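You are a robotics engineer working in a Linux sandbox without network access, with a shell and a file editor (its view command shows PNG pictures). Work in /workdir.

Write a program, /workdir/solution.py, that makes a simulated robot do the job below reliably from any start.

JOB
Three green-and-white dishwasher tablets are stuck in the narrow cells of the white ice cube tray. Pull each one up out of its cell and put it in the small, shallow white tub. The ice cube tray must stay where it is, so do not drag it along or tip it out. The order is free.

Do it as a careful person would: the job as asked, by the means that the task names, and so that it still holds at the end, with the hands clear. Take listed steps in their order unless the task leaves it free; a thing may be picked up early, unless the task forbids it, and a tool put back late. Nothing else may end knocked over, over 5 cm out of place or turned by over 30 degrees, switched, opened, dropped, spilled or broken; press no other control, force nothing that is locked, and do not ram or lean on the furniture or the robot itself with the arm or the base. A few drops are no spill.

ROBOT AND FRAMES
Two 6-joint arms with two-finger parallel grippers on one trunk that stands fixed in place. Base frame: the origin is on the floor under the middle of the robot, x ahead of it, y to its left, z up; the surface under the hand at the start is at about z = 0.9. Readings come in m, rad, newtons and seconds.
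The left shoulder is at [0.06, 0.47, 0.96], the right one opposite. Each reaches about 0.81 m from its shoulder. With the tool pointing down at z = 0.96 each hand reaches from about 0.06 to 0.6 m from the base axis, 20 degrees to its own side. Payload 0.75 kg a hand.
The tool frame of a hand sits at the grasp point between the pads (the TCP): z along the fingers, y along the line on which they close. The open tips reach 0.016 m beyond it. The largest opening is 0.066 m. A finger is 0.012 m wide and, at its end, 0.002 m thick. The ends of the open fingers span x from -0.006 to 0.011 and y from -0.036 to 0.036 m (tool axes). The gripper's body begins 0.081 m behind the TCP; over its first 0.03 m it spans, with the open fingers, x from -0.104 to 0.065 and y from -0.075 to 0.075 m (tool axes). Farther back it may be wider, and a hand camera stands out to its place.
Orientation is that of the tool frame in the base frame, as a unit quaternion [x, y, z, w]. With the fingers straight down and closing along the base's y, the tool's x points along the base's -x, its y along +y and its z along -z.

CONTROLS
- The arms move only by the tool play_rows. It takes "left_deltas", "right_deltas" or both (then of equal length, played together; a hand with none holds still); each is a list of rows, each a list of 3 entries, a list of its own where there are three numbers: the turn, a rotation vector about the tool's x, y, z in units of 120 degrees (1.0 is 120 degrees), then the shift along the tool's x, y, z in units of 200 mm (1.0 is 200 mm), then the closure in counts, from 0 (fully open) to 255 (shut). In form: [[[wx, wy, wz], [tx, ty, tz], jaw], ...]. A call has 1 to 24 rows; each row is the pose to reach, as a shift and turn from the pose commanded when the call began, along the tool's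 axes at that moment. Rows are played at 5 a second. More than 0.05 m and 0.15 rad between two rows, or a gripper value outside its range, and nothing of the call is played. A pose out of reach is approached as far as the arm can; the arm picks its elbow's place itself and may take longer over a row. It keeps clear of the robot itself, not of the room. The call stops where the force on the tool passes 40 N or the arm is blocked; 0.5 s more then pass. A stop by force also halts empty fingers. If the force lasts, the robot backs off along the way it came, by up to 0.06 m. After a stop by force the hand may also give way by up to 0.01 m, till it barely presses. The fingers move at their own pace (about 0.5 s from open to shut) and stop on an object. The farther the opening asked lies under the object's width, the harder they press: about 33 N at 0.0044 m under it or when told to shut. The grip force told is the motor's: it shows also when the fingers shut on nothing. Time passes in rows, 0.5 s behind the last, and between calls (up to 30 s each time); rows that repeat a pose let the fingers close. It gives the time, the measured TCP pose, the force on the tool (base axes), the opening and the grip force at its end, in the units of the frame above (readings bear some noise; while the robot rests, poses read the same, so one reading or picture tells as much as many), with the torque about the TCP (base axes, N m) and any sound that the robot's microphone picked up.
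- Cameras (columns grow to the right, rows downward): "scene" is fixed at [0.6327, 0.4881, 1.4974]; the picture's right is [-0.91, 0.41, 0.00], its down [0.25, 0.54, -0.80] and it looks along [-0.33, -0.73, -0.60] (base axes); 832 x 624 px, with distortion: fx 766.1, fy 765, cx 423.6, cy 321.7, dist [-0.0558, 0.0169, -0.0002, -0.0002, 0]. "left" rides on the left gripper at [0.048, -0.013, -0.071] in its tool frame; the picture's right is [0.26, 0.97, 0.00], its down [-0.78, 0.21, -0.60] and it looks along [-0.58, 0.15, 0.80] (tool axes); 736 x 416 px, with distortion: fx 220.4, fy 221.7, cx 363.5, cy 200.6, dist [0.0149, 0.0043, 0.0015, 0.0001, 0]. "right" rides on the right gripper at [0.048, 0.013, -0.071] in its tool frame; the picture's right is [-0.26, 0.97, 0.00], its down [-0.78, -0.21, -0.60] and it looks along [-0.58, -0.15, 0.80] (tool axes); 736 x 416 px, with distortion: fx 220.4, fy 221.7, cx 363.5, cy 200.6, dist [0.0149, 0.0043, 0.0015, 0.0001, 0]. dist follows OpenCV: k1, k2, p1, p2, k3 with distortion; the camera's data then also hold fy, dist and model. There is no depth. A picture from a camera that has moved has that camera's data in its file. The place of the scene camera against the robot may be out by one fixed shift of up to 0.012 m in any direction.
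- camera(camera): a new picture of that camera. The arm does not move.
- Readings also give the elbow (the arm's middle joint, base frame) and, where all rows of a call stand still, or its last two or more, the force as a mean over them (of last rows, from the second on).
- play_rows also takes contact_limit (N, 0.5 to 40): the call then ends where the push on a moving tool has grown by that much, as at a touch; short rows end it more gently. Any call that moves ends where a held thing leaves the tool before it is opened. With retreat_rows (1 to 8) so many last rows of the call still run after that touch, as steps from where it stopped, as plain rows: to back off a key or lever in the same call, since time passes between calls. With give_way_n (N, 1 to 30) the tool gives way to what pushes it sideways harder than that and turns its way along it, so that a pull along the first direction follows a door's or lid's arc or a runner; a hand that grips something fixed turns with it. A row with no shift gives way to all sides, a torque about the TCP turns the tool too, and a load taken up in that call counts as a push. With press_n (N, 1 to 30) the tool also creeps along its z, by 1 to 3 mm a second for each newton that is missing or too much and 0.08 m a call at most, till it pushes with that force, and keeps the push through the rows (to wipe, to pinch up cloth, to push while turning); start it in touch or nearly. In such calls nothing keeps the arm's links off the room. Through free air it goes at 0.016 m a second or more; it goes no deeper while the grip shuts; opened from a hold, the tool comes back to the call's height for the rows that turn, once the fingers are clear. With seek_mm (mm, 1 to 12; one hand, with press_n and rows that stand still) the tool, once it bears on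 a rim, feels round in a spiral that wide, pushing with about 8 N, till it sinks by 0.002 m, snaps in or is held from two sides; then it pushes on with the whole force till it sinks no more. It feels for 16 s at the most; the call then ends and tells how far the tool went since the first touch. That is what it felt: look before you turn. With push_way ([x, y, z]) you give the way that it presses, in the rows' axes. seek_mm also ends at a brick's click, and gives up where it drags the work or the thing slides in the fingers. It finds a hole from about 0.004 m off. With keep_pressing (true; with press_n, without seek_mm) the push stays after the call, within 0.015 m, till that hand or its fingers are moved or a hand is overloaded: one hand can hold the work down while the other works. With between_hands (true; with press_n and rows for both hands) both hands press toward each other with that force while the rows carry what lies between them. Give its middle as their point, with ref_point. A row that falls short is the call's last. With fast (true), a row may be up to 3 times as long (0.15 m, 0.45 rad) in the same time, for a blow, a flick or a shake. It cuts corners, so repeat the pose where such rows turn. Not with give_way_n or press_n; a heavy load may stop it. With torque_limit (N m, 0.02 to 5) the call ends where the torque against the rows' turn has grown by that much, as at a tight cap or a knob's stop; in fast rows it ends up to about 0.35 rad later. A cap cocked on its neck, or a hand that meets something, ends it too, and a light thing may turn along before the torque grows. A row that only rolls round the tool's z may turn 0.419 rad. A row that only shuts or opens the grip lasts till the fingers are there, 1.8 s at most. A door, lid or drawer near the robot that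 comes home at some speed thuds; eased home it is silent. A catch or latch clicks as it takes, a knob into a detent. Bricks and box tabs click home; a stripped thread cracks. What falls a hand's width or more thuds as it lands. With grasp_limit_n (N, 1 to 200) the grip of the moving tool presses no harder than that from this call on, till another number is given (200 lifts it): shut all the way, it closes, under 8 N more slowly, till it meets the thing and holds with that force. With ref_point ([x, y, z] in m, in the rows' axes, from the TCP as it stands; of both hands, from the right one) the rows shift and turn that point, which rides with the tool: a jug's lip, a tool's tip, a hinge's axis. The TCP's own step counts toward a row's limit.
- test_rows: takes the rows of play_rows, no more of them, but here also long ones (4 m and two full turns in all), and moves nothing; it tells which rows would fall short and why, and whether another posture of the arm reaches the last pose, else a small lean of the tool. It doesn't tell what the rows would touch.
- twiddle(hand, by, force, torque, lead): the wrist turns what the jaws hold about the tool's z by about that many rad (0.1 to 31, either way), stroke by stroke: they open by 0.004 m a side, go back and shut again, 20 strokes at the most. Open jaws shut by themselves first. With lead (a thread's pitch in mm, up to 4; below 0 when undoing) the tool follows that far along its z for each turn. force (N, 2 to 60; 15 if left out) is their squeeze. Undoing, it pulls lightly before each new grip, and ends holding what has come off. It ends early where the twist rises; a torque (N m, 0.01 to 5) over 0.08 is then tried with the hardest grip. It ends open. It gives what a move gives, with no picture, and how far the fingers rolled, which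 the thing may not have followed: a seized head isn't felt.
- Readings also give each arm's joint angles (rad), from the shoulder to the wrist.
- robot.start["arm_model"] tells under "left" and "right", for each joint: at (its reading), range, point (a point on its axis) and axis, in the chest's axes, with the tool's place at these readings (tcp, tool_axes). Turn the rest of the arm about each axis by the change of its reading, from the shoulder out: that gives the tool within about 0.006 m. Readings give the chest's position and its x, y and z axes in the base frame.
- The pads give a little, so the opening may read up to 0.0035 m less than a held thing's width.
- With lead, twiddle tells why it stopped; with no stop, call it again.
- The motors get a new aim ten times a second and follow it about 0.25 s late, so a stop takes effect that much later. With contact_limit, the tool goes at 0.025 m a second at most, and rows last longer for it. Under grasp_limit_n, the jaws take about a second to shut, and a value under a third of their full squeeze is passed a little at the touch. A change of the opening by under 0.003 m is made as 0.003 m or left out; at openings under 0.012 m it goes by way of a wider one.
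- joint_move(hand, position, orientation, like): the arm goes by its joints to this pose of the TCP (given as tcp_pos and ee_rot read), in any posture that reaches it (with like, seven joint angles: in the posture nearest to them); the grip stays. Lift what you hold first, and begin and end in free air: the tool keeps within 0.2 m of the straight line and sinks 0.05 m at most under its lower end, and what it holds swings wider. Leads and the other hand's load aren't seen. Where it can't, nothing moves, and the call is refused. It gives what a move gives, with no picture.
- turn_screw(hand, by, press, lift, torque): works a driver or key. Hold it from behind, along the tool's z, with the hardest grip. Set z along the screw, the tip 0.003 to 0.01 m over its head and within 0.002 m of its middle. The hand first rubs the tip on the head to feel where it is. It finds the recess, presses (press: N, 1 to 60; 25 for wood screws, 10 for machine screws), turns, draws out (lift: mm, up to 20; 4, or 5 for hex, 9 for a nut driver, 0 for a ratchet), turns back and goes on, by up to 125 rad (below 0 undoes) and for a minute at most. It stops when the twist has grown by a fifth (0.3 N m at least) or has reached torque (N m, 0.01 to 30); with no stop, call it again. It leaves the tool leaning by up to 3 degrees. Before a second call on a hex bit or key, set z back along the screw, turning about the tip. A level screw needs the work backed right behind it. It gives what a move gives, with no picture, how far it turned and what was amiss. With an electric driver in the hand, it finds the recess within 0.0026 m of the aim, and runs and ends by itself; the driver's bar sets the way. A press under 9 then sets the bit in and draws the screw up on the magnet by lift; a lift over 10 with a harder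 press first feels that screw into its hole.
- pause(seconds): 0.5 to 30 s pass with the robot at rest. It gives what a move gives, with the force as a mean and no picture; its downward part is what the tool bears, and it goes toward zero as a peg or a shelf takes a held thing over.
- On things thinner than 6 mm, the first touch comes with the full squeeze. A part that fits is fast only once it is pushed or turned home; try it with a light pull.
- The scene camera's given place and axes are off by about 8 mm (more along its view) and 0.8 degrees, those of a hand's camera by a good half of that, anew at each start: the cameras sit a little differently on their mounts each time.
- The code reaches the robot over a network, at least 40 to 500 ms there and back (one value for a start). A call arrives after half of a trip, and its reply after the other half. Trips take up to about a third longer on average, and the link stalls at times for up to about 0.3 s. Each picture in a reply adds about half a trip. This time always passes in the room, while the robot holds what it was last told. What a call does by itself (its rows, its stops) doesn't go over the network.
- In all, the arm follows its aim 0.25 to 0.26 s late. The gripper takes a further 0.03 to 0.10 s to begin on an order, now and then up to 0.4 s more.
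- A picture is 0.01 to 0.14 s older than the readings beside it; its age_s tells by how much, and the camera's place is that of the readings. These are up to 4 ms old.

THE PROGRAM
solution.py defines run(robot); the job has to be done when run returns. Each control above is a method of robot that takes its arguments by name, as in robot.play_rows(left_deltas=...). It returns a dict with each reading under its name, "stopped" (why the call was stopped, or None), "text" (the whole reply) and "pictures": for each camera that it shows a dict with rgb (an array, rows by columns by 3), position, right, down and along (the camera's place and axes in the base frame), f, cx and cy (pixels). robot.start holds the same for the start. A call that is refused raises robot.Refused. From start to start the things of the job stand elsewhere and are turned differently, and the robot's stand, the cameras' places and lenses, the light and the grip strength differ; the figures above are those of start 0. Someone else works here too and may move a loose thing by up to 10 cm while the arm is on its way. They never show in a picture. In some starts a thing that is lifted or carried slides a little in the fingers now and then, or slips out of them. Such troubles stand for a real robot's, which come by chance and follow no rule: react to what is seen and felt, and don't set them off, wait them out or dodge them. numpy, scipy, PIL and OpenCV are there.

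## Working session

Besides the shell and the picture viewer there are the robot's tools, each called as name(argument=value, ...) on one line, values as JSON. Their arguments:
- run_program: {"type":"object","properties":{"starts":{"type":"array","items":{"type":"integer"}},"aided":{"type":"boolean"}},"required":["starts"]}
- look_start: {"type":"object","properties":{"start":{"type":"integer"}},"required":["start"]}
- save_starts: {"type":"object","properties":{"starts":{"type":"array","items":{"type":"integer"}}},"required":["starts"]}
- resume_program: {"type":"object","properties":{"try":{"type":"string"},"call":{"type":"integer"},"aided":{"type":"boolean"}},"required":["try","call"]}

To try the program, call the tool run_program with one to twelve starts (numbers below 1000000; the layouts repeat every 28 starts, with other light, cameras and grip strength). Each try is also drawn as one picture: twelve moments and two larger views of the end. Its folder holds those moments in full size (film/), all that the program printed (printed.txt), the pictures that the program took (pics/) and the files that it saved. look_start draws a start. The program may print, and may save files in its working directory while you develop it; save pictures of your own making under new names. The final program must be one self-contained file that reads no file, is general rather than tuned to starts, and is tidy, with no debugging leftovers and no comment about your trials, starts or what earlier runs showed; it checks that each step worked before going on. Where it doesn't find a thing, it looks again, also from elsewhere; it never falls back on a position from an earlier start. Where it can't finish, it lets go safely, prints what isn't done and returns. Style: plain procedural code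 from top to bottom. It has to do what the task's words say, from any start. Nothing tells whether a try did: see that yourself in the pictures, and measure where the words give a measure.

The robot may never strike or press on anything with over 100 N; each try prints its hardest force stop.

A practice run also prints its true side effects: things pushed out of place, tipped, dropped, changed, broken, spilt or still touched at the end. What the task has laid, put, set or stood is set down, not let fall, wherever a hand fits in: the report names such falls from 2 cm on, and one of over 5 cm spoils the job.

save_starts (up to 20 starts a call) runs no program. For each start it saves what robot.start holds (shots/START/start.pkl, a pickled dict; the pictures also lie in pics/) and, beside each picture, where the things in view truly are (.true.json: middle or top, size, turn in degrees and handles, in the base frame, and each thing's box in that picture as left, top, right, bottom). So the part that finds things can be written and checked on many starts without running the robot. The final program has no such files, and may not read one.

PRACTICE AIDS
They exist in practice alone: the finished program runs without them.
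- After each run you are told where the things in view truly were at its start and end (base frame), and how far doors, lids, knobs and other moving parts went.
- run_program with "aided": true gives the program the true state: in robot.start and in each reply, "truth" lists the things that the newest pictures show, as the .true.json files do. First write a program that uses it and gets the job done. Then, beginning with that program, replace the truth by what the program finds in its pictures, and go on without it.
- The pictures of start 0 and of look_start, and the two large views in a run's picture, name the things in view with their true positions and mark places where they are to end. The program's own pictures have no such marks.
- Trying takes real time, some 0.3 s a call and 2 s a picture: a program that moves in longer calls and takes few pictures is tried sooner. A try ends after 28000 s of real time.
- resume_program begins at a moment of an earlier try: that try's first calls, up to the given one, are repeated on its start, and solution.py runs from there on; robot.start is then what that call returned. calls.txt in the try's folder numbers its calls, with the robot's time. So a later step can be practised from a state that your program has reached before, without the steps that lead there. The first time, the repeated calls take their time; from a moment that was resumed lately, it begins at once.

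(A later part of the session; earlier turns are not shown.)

View /workdir/pics/m.png

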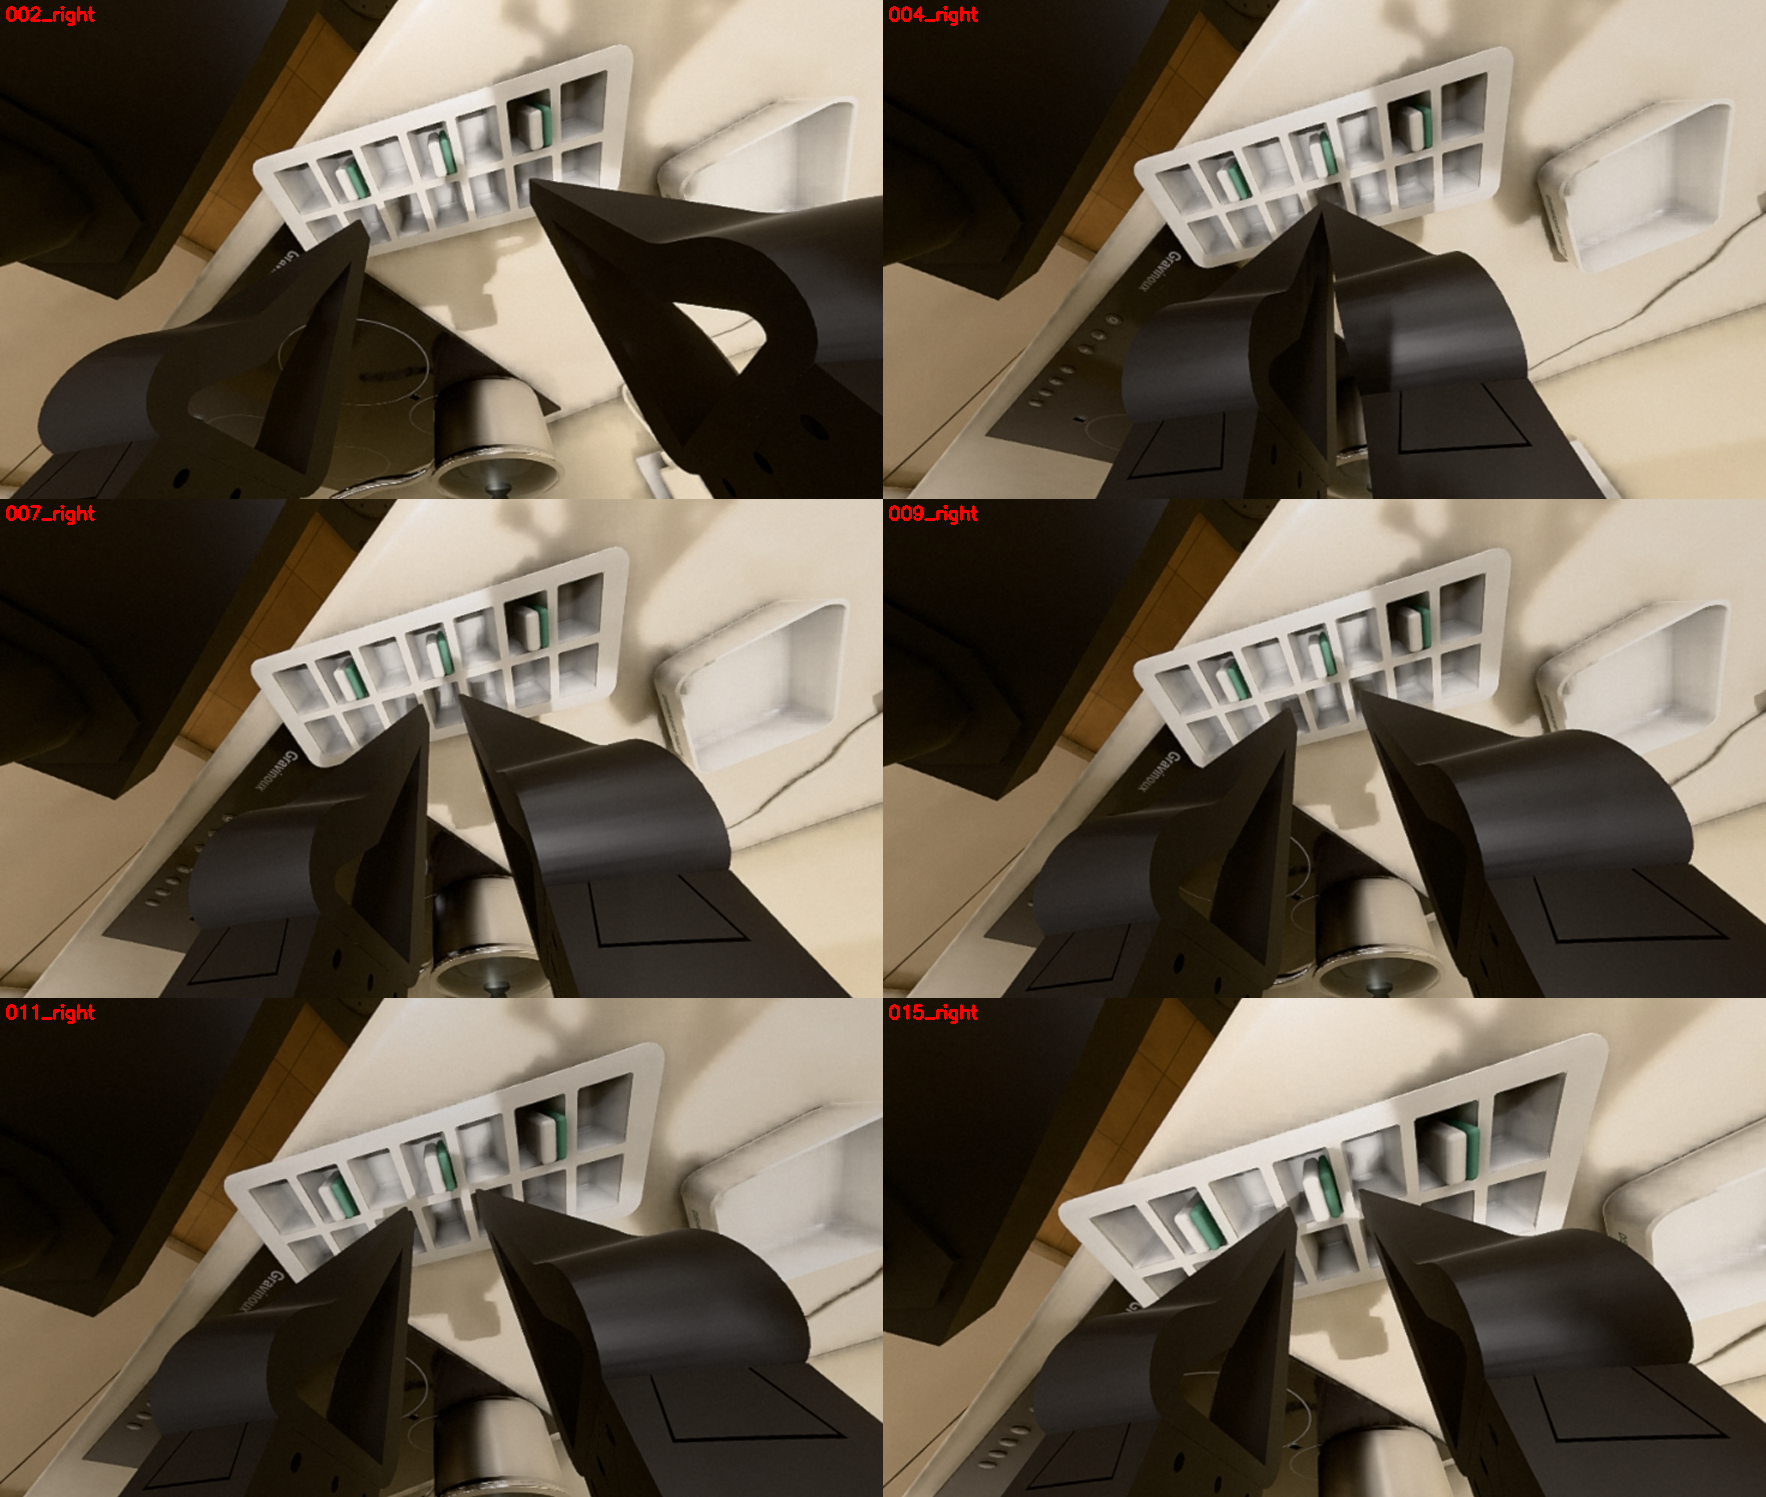

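View /workdir/runs/003_start0/pics/016_scene.png

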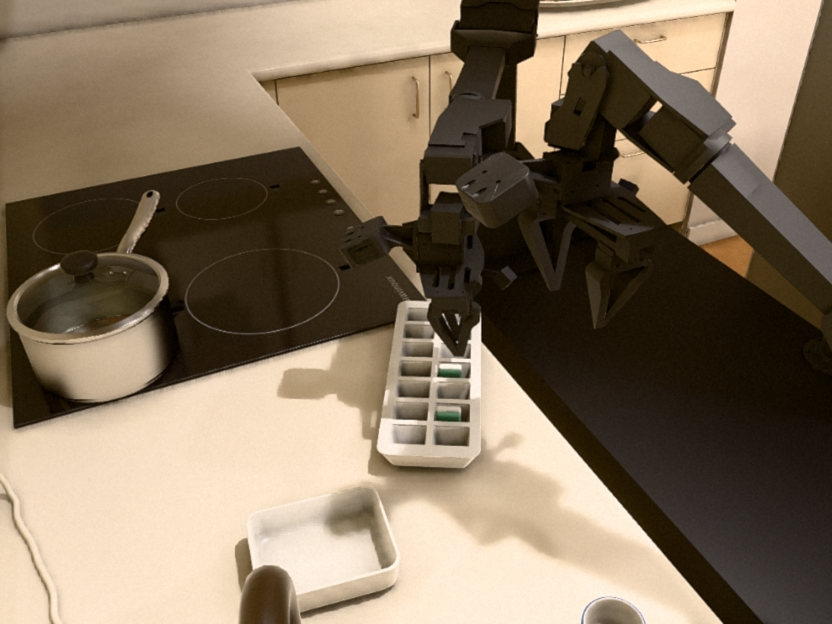

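```bash
cd /workdir; cat > lib.py <<'E'
import numpy as np, cv2, json, pickle, glob
from scipy.spatial.transform import Rotation as Rot
def load(path):
    p=json.load(open(path[:-4]+'.json')); p['rgb']=cv2.imread(path)[:,:,::-1].copy()
    for k in('position','right','down','along','dist'): p[k]=np.array(p[k],float)
    return p
def campose(p):
    R=np.column_stack([p['right'],p['down'],p['along']]); u,_,v=np.linalg.svd(R)
    T=np.eye(4);T[:3,:3]=u@v;T[:3,3]=p['position'];return T
def proj(p,Xc):
    x=Xc[...,0]/Xc[...,2];y=Xc[...,1]/Xc[...,2];k1,k2,p1,p2,k3=p['dist'];r=x*x+y*y;g=1+r*(k1+r*(k2+r*k3))
    return np.stack([p['f']*(x*g+2*p1*x*y+p2*(r+2*x*x))+p['cx'],p['fy']*(y*g+p1*(r+2*y*y)+2*p2*x*y)+p['cy']],-1)
def ap(T,X): return X@T[:3,:3].T+T[:3,3]
def pose(x,y,z,yaw):
    T=np.eye(4);T[:3,:3]=Rot.from_euler('z',yaw).as_matrix();T[:3,3]=x,y,z;return T
def rect(p,Tco,hx,hy,res,z=0):
    xs=np.arange(-hx,hx+1e-9,res);ys=np.arange(-hy,hy+1e-9,res)
    X,Y=np.meshgrid(xs,ys);uv=proj(p,ap(Tco,np.stack([X,Y,np.full_like(X,z)],-1))).astype(np.float32)
    return cv2.remap(p['rgb'],uv[...,0],uv[...,1],cv2.INTER_CUBIC)
def truth(i):
    th={}
    for c in ['scene','left','right']:
        for t in json.load(open(f'shots/{i}/pics/000_{c}.true.json'))['things']: th[(t['name'],tuple(t['centre']))]=t
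    g=lambda n:[t for t in th.values() if t['name']==n]
    return g('ice cube tray')[0],g('tablet tub')[0],g('dishwasher tablet')
E
cat > t1.py <<'E'
from lib import *
ims=[]
for f,i in [('runs/003_start0/pics/004_right.png',0),('shots/6/pics/000_scene.png',6),('shots/12/pics/000_scene.png',12),('shots/18/pics/000_scene.png',18)]:
    p=load(f); tr,_,_=truth(i)
    T=np.linalg.inv(campose(p))@pose(tr['centre'][0],tr['centre'][1],0.932,np.radians(tr['yaw']))
    im=rect(p,T,0.16,0.075,0.00035).copy()
    ims.append(im)
cv2.imwrite('pics/m.png',np.vstack([np.hstack(ims[:2]),np.hstack(ims[2:])])[:,:,::-1])
E
python3 t1.py
```

```text
(no output)
```

View /workdir/pics/m.png

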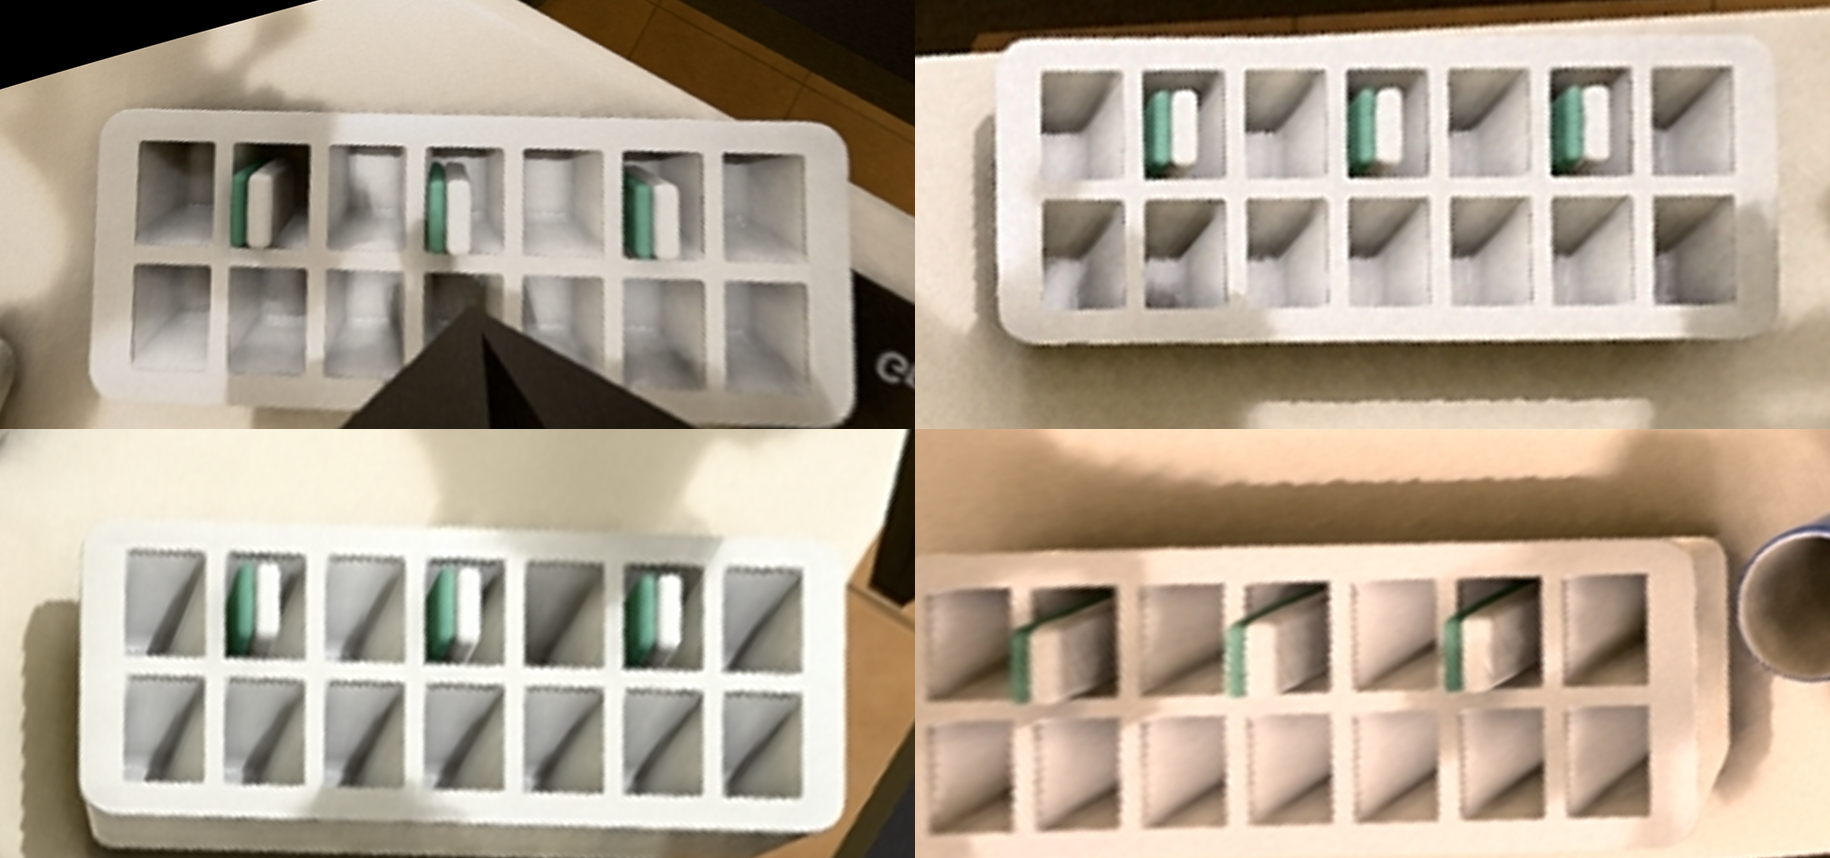

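```bash
cd /workdir; cat > fit.py <<'E'
from lib import *
PITCH,CELL_X,CELL_Y,ROW=0.0352,0.0288,0.0378,0.0223
def rect_edges(cx,cy,hx,hy,corner,step):
    P=[];N=[]
    for s in(-1,1):
        for t in np.linspace(-1,1,int(2*(hy-corner)/step)+1): P.append((cx+s*hx,cy+t*(hy-corner),0));N.append((s,0,0))
        for t in np.linspace(-1,1,int(2*(hx-corner)/step)+1): P.append((cx+t*(hx-corner),cy+s*hy,0));N.append((0,s,0))
    return np.array(P),np.array(N,float)
def tray_model():
    P=[];N=[];S=[]
    for i in range(-3,4):
        for j in(-1,1):
            p,n=rect_edges(i*PITCH,j*ROW,CELL_X/2,CELL_Y/2,0.003,0.004);P.append(p);N.append(n);S.append(np.ones(len(p)))
    p,n=rect_edges(0,0,0.135,0.0525,0.012,0.004);P.append(p);N.append(n);S.append(np.zeros(len(p)))
    return np.vstack(P),np.vstack(N),np.concatenate(S)
def gray(p):
    return np.log(cv2.GaussianBlur(p['rgb'].astype(np.float32).mean(2),(0,0),0.6)+20)
def samp(g,uv):
    u=uv.reshape(len(uv),-1,2).astype(np.float32)
    return cv2.remap(g,u[...,0],u[...,1],cv2.INTER_LINEAR,borderMode=cv2.BORDER_REPLICATE).reshape(uv.shape[:-1])
def edges(p,g,T,P,N,S,reach):
    X=ap(T,P);uv=proj(p,X)
    tan=proj(p,ap(T,P+1e-4*np.cross([0,0,1.],N)))-uv;tan/=np.linalg.norm(tan,axis=1)[:,None]
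    n=np.column_stack([tan[:,1],-tan[:,0]]);d=proj(p,ap(T,P+1e-4*N))-uv
    n*=np.sign((n*d).sum(1))[:,None]
    s=np.arange(-reach-1,reach+1.01,0.5)
    prof=sum(samp(g,uv[:,None]+s[None,:,None]*n[:,None]+k*tan[:,None]) for k in(-1,0,1))/3
    gr=prof[:,2:]-prof[:,:-2];s=s[1:-1]
    gr=np.where(S[:,None]==0,np.abs(gr),gr*S[:,None])
    peak=(gr[:,1:-1]>=gr[:,2:])&(gr[:,1:-1]>gr[:,:-2])
    sc=np.where(peak,np.minimum(gr[:,1:-1],0.15)*np.exp(-0.5*(s[1:-1]/reach)**2),0)
    k=sc.argmax(1)+1;i=np.arange(len(P))
    a,b,c=gr[i,k-1],gr[i,k],gr[i,k+1]
    off=s[k]+0.25*(a-c)/np.minimum(a-2*b+c,-1e-6)
    H,W=g.shape
    vis=(X[:,2]>0.02)&(uv[:,0]>2)&(uv[:,0]<W-3)&(uv[:,1]>2)&(uv[:,1]<H-3)&(prof.max(1)>np.log(90))
    w=np.clip(b/0.05,0,1)*(sc.max(1)>0.008)*vis
    return uv,n,np.where(w>0,off,0),w,vis
def step(T,v):
    D=np.eye(4);D[:3,:3]=Rot.from_rotvec(v[:3]).as_matrix();D[:3,3]=v[3:];return T@D
def fit(p,T0,model,reaches=(6,5,4,3,2,1.5,1.5),sig=(0.1,0.1,1,1,1,0.02)):
    P,N,S=model;g=gray(p);T=T0.copy();sig=np.array(sig)
    for reach in reaches:
        uv,n,off,w,vis=edges(p,g,T,P,N,S,reach)
        w=w*np.where(S==0,0.3,1)
        tgt=uv+n*off[:,None]
        for it in range(4):
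            u=proj(p,ap(T,P));r=((tgt-u)*n).sum(1)
            J=np.column_stack([((proj(p,ap(step(T,e*1e-5),P))-u)*n).sum(1)/1e-5 for e in np.eye(6)])
            ww=w/(1+(r/(0.3*reach))**2)**2/(0.3*reach)**2
            D=np.linalg.inv(T0)@T;pr=np.r_[Rot.from_matrix(D[:3,:3]).as_rotvec(),D[:3,3]]
            A=J.T@(J*ww[:,None])+np.diag(1/sig**2)
            T=step(T,np.linalg.solve(A,J.T@(ww*r)-pr/sig**2))
    uv,n,off,w,vis=edges(p,g,T,P,N,S,1.5)
    good=(w>0.3)&(np.abs(off)<0.8)
    return T,good,vis,off,uv
def draw(p,uv,good,vis,k=2):
    im=cv2.resize(p['rgb'][:,:,::-1],None,fx=k,fy=k,interpolation=cv2.INTER_CUBIC)
    for u,g_,v in zip(uv,good,vis):
        if np.abs(u).max()<3000: cv2.circle(im,tuple(np.round((u+0.5)*k-0.5).astype(int)),1,(0,200,0) if g_ else (0,0,255) if v else (255,0,0),-1)
    return im
E
cat > t2.py <<'E'
from fit import *
M=tray_model();tr,_,_=truth(0)
W=pose(tr['centre'][0],tr['centre'][1],0.932,np.radians(tr['yaw']))
ims=[]
for f in sorted(glob.glob('runs/003_start0/pics/0*_right.png'))[1:]:
    p=load(f);C=campose(p)
    T=np.linalg.inv(C)@W@pose(-0.003,0.017,0,0.02)
    T,good,vis,off,uv=fit(p,T,M,(8,8,6,5,4,3,2,1.5,1.5))
    Ct=W@np.linalg.inv(T)
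    N=M[1];S=M[2]
    print(f[-13:],good.sum(),vis.sum(),'cam err mm',((Ct-C)[:3,3]*1000).round(1),np.degrees(Rot.from_matrix(Ct[:3,:3]@C[:3,:3].T).as_rotvec()).round(2),'bias',[off[good&(S==s)&(np.abs(N[:,a])>.5)].mean().round(2) for s in(1,0) for a in(0,1)],off[good].std().round(2))
    ims.append(draw(p,uv,good,vis)[0:560,250:1250])
cv2.imwrite('pics/m.png',np.hstack([ims[0],ims[-1]]))
E
python3 t2.py
```

```text
002_right.png 457 497 cam err mm [-9.9  2.   8.8] [ 2.98  1.36 -0.8 ] bias [np.float64(-0.18), np.float64(0.02), np.float64(-0.03), np.float64(0.19)] 0.3
004_right.png 464 512 cam err mm [-9.2  1.2  8.9] [ 3.18  1.66 -0.79] bias [np.float64(-0.16), np.float64(0.01), np.float64(0.04), np.float64(0.26)] 0.32
007_right.png 444 496 cam err mm [-9.4  1.2  8.8] [ 3.16  1.59 -0.79] bias [np.float64(-0.17), np.float64(-0.0), np.float64(0.03), np.float64(0.28)] 0.32
009_right.png 443 491 cam err mm [-9.   1.4  8.9] [ 3.12  1.67 -0.8 ] bias [np.float64(-0.17), np.float64(0.01), np.float64(0.04), np.float64(0.23)] 0.32
011_right.png 407 460 cam err mm [-8.3  1.3  9.3] [ 3.14  1.73 -1.12] bias [np.float64(-0.16), np.float64(0.01), np.float64(0.01), np.float64(0.26)] 0.33
013_right.png 364 432 cam err mm [-8.3  1.8  9.3] [ 3.11  1.69 -1.33] bias [np.float64(-0.21), np.float64(0.02), np.float64(-0.05), np.float64(0.23)] 0.33
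015_right.png 331 404 cam err mm [-8.3  1.5  9. ] [ 3.09  1.68 -1.41] bias [np.float64(-0.22), np.float64(0.01), np.float64(-0.07), np.float64(0.23)] 0.34
```

View /workdir/pics/m.png

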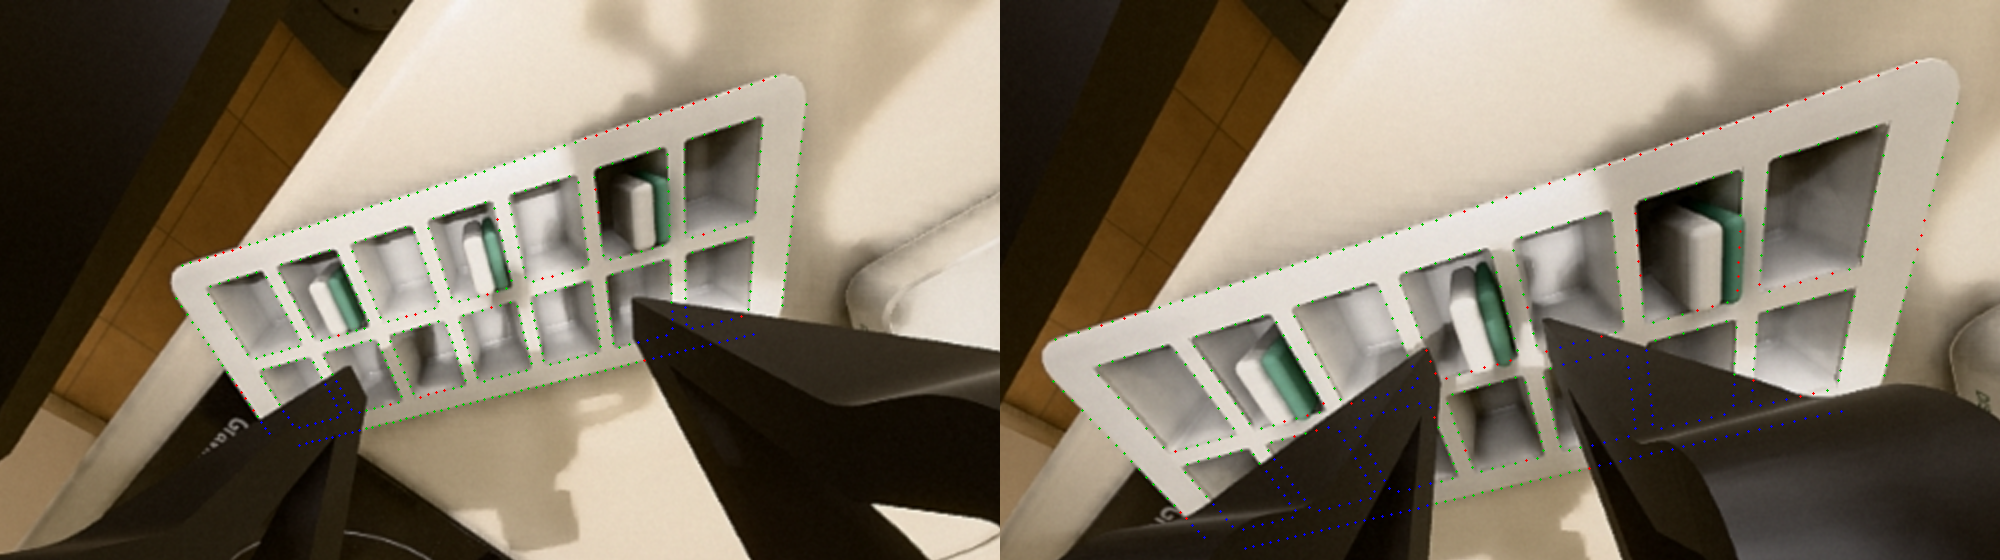

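```bash
cd /workdir; cat > t3.py <<'E'
from lib import *
ims=[]
for i in range(28):
    s=pickle.load(open(f'shots/{i}/start.pkl','rb'))
    for h in('left','right'):
        p=s['pictures'][h];C=campose(p)
        T=np.eye(4);T[:3,:3]=Rot.from_quat(s[h+'_ee_rot']).as_matrix();T[:3,3]=s[h+'_tcp_pos']
        M=np.linalg.inv(T)@C
        if i<5: print(i,h,p['f'],p['fy'],p['cx'],p['cy'],p['dist'],(M[:3,3]*1000).round(1),np.degrees(Rot.from_matrix(M[:3,:3]).as_rotvec()).round(2))
        if i<12:
            k=2
            im=cv2.resize(p['rgb'][130:250,255:480,::-1],None,fx=k,fy=k,interpolation=cv2.INTER_CUBIC)
            im=(255*(im/255.)**0.6).astype(np.uint8)
            for y in(-0.033,0.033):
                for x in(-0.006,0.006):
                    u=proj(p,ap(np.linalg.inv(M),np.array([[x,y,0.016]])))[0]
                    cv2.circle(im,tuple(np.round((u-[255,130]+0.5)*k-0.5).astype(int)),2,(0,0,255),-1)
            ims.append(im)
cv2.imwrite('pics/m.png',np.vstack([np.hstack(ims[k:k+4]) for k in range(0,24,4)]))
E
python3 t3.py
```

```text
0 left 220.4 221.7 363.5 200.6 [0.0149 0.0043 0.0015 0.0001 0.    ] [ 46.8 -12.9 -71. ] [-31.26 -24.04  72.42]
0 right 220.4 221.7 363.5 200.6 [0.0149 0.0043 0.0015 0.0001 0.    ] [ 48.1  13.6 -69.6] [-25.7  -33.46 100.8 ]
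1 left 220.4 221.7 363.5 200.6 [0.0149 0.0043 0.0015 0.0001 0.    ] [ 48.9 -13.  -70.9] [-31.2  -24.03  72.45]
1 right 220.4 221.7 363.5 200.6 [0.0149 0.0043 0.0015 0.0001 0.    ] [ 48.   12.2 -70.1] [-25.77 -33.34 100.8 ]
2 left 220.4 221.7 363.5 200.6 [0.0149 0.0043 0.0015 0.0001 0.    ] [ 47.8 -12.2 -71.2] [-31.31 -24.15  72.37]
2 right 220.4 221.7 363.5 200.6 [0.0149 0.0043 0.0015 0.0001 0.    ] [ 48.5  13.3 -69.8] [-25.88 -33.57 100.72]
3 left 220.4 221.7 363.5 200.6 [0.0149 0.0043 0.0015 0.0001 0.    ] [ 47.1 -12.1 -71.2] [-31.18 -24.02  72.39]
3 right 220.4 221.7 363.5 200.6 [0.0149 0.0043 0.0015 0.0001 0.    ] [ 48.   13.1 -69.8] [-25.69 -33.3  100.78]
4 left 220.4 221.7 363.5 200.6 [0.0149 0.0043 0.0015 0.0001 0.    ] [ 48.2 -14.  -71.4] [-31.11 -24.01  72.47]
4 right 220.4 221.7 363.5 200.6 [0.0149 0.0043 0.0015 0.0001 0.    ] [ 47.2  12.7 -69.9] [-25.74 -33.5  100.87]
```

View /workdir/pics/m.png

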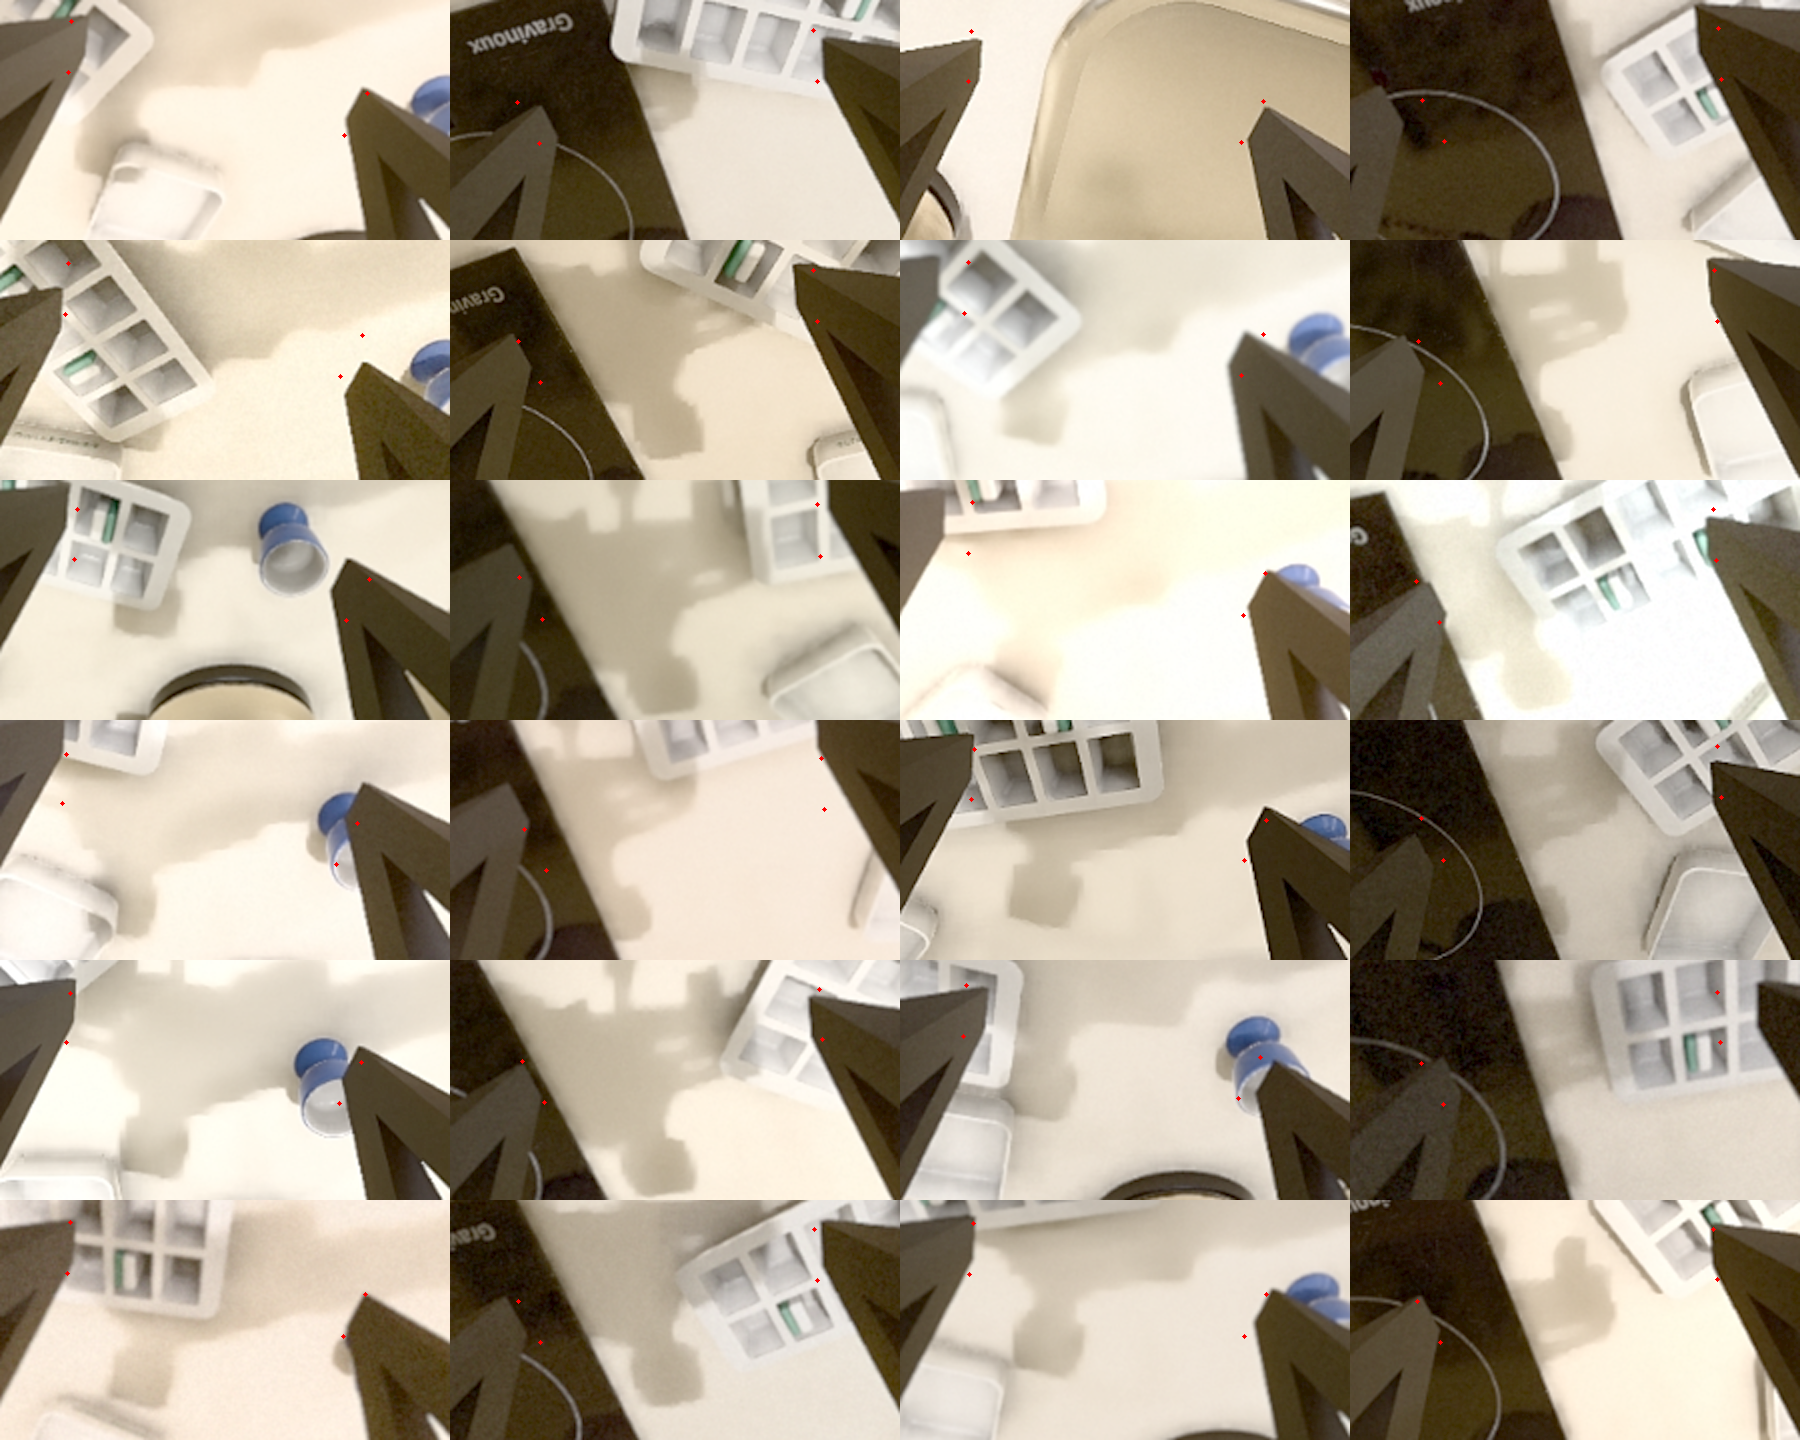

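```bash
cd /workdir; cat > t4.py <<'E'
from lib import *
ims=[]
for i in range(28):
    p=load(f'shots/{i}/pics/000_scene.png'); _,tr,_=truth(i)
    T=np.linalg.inv(campose(p))@pose(tr['centre'][0],tr['centre'][1],0.935,np.radians(tr['yaw']))
    ims.append(rect(p,T,0.095,0.08,0.0007))
cv2.imwrite('pics/m.png',np.vstack([np.hstack(ims[k:k+7]) for k in range(0,28,7)])[:,:,::-1])
E
python3 t4.py
```

```text
(no output)
```

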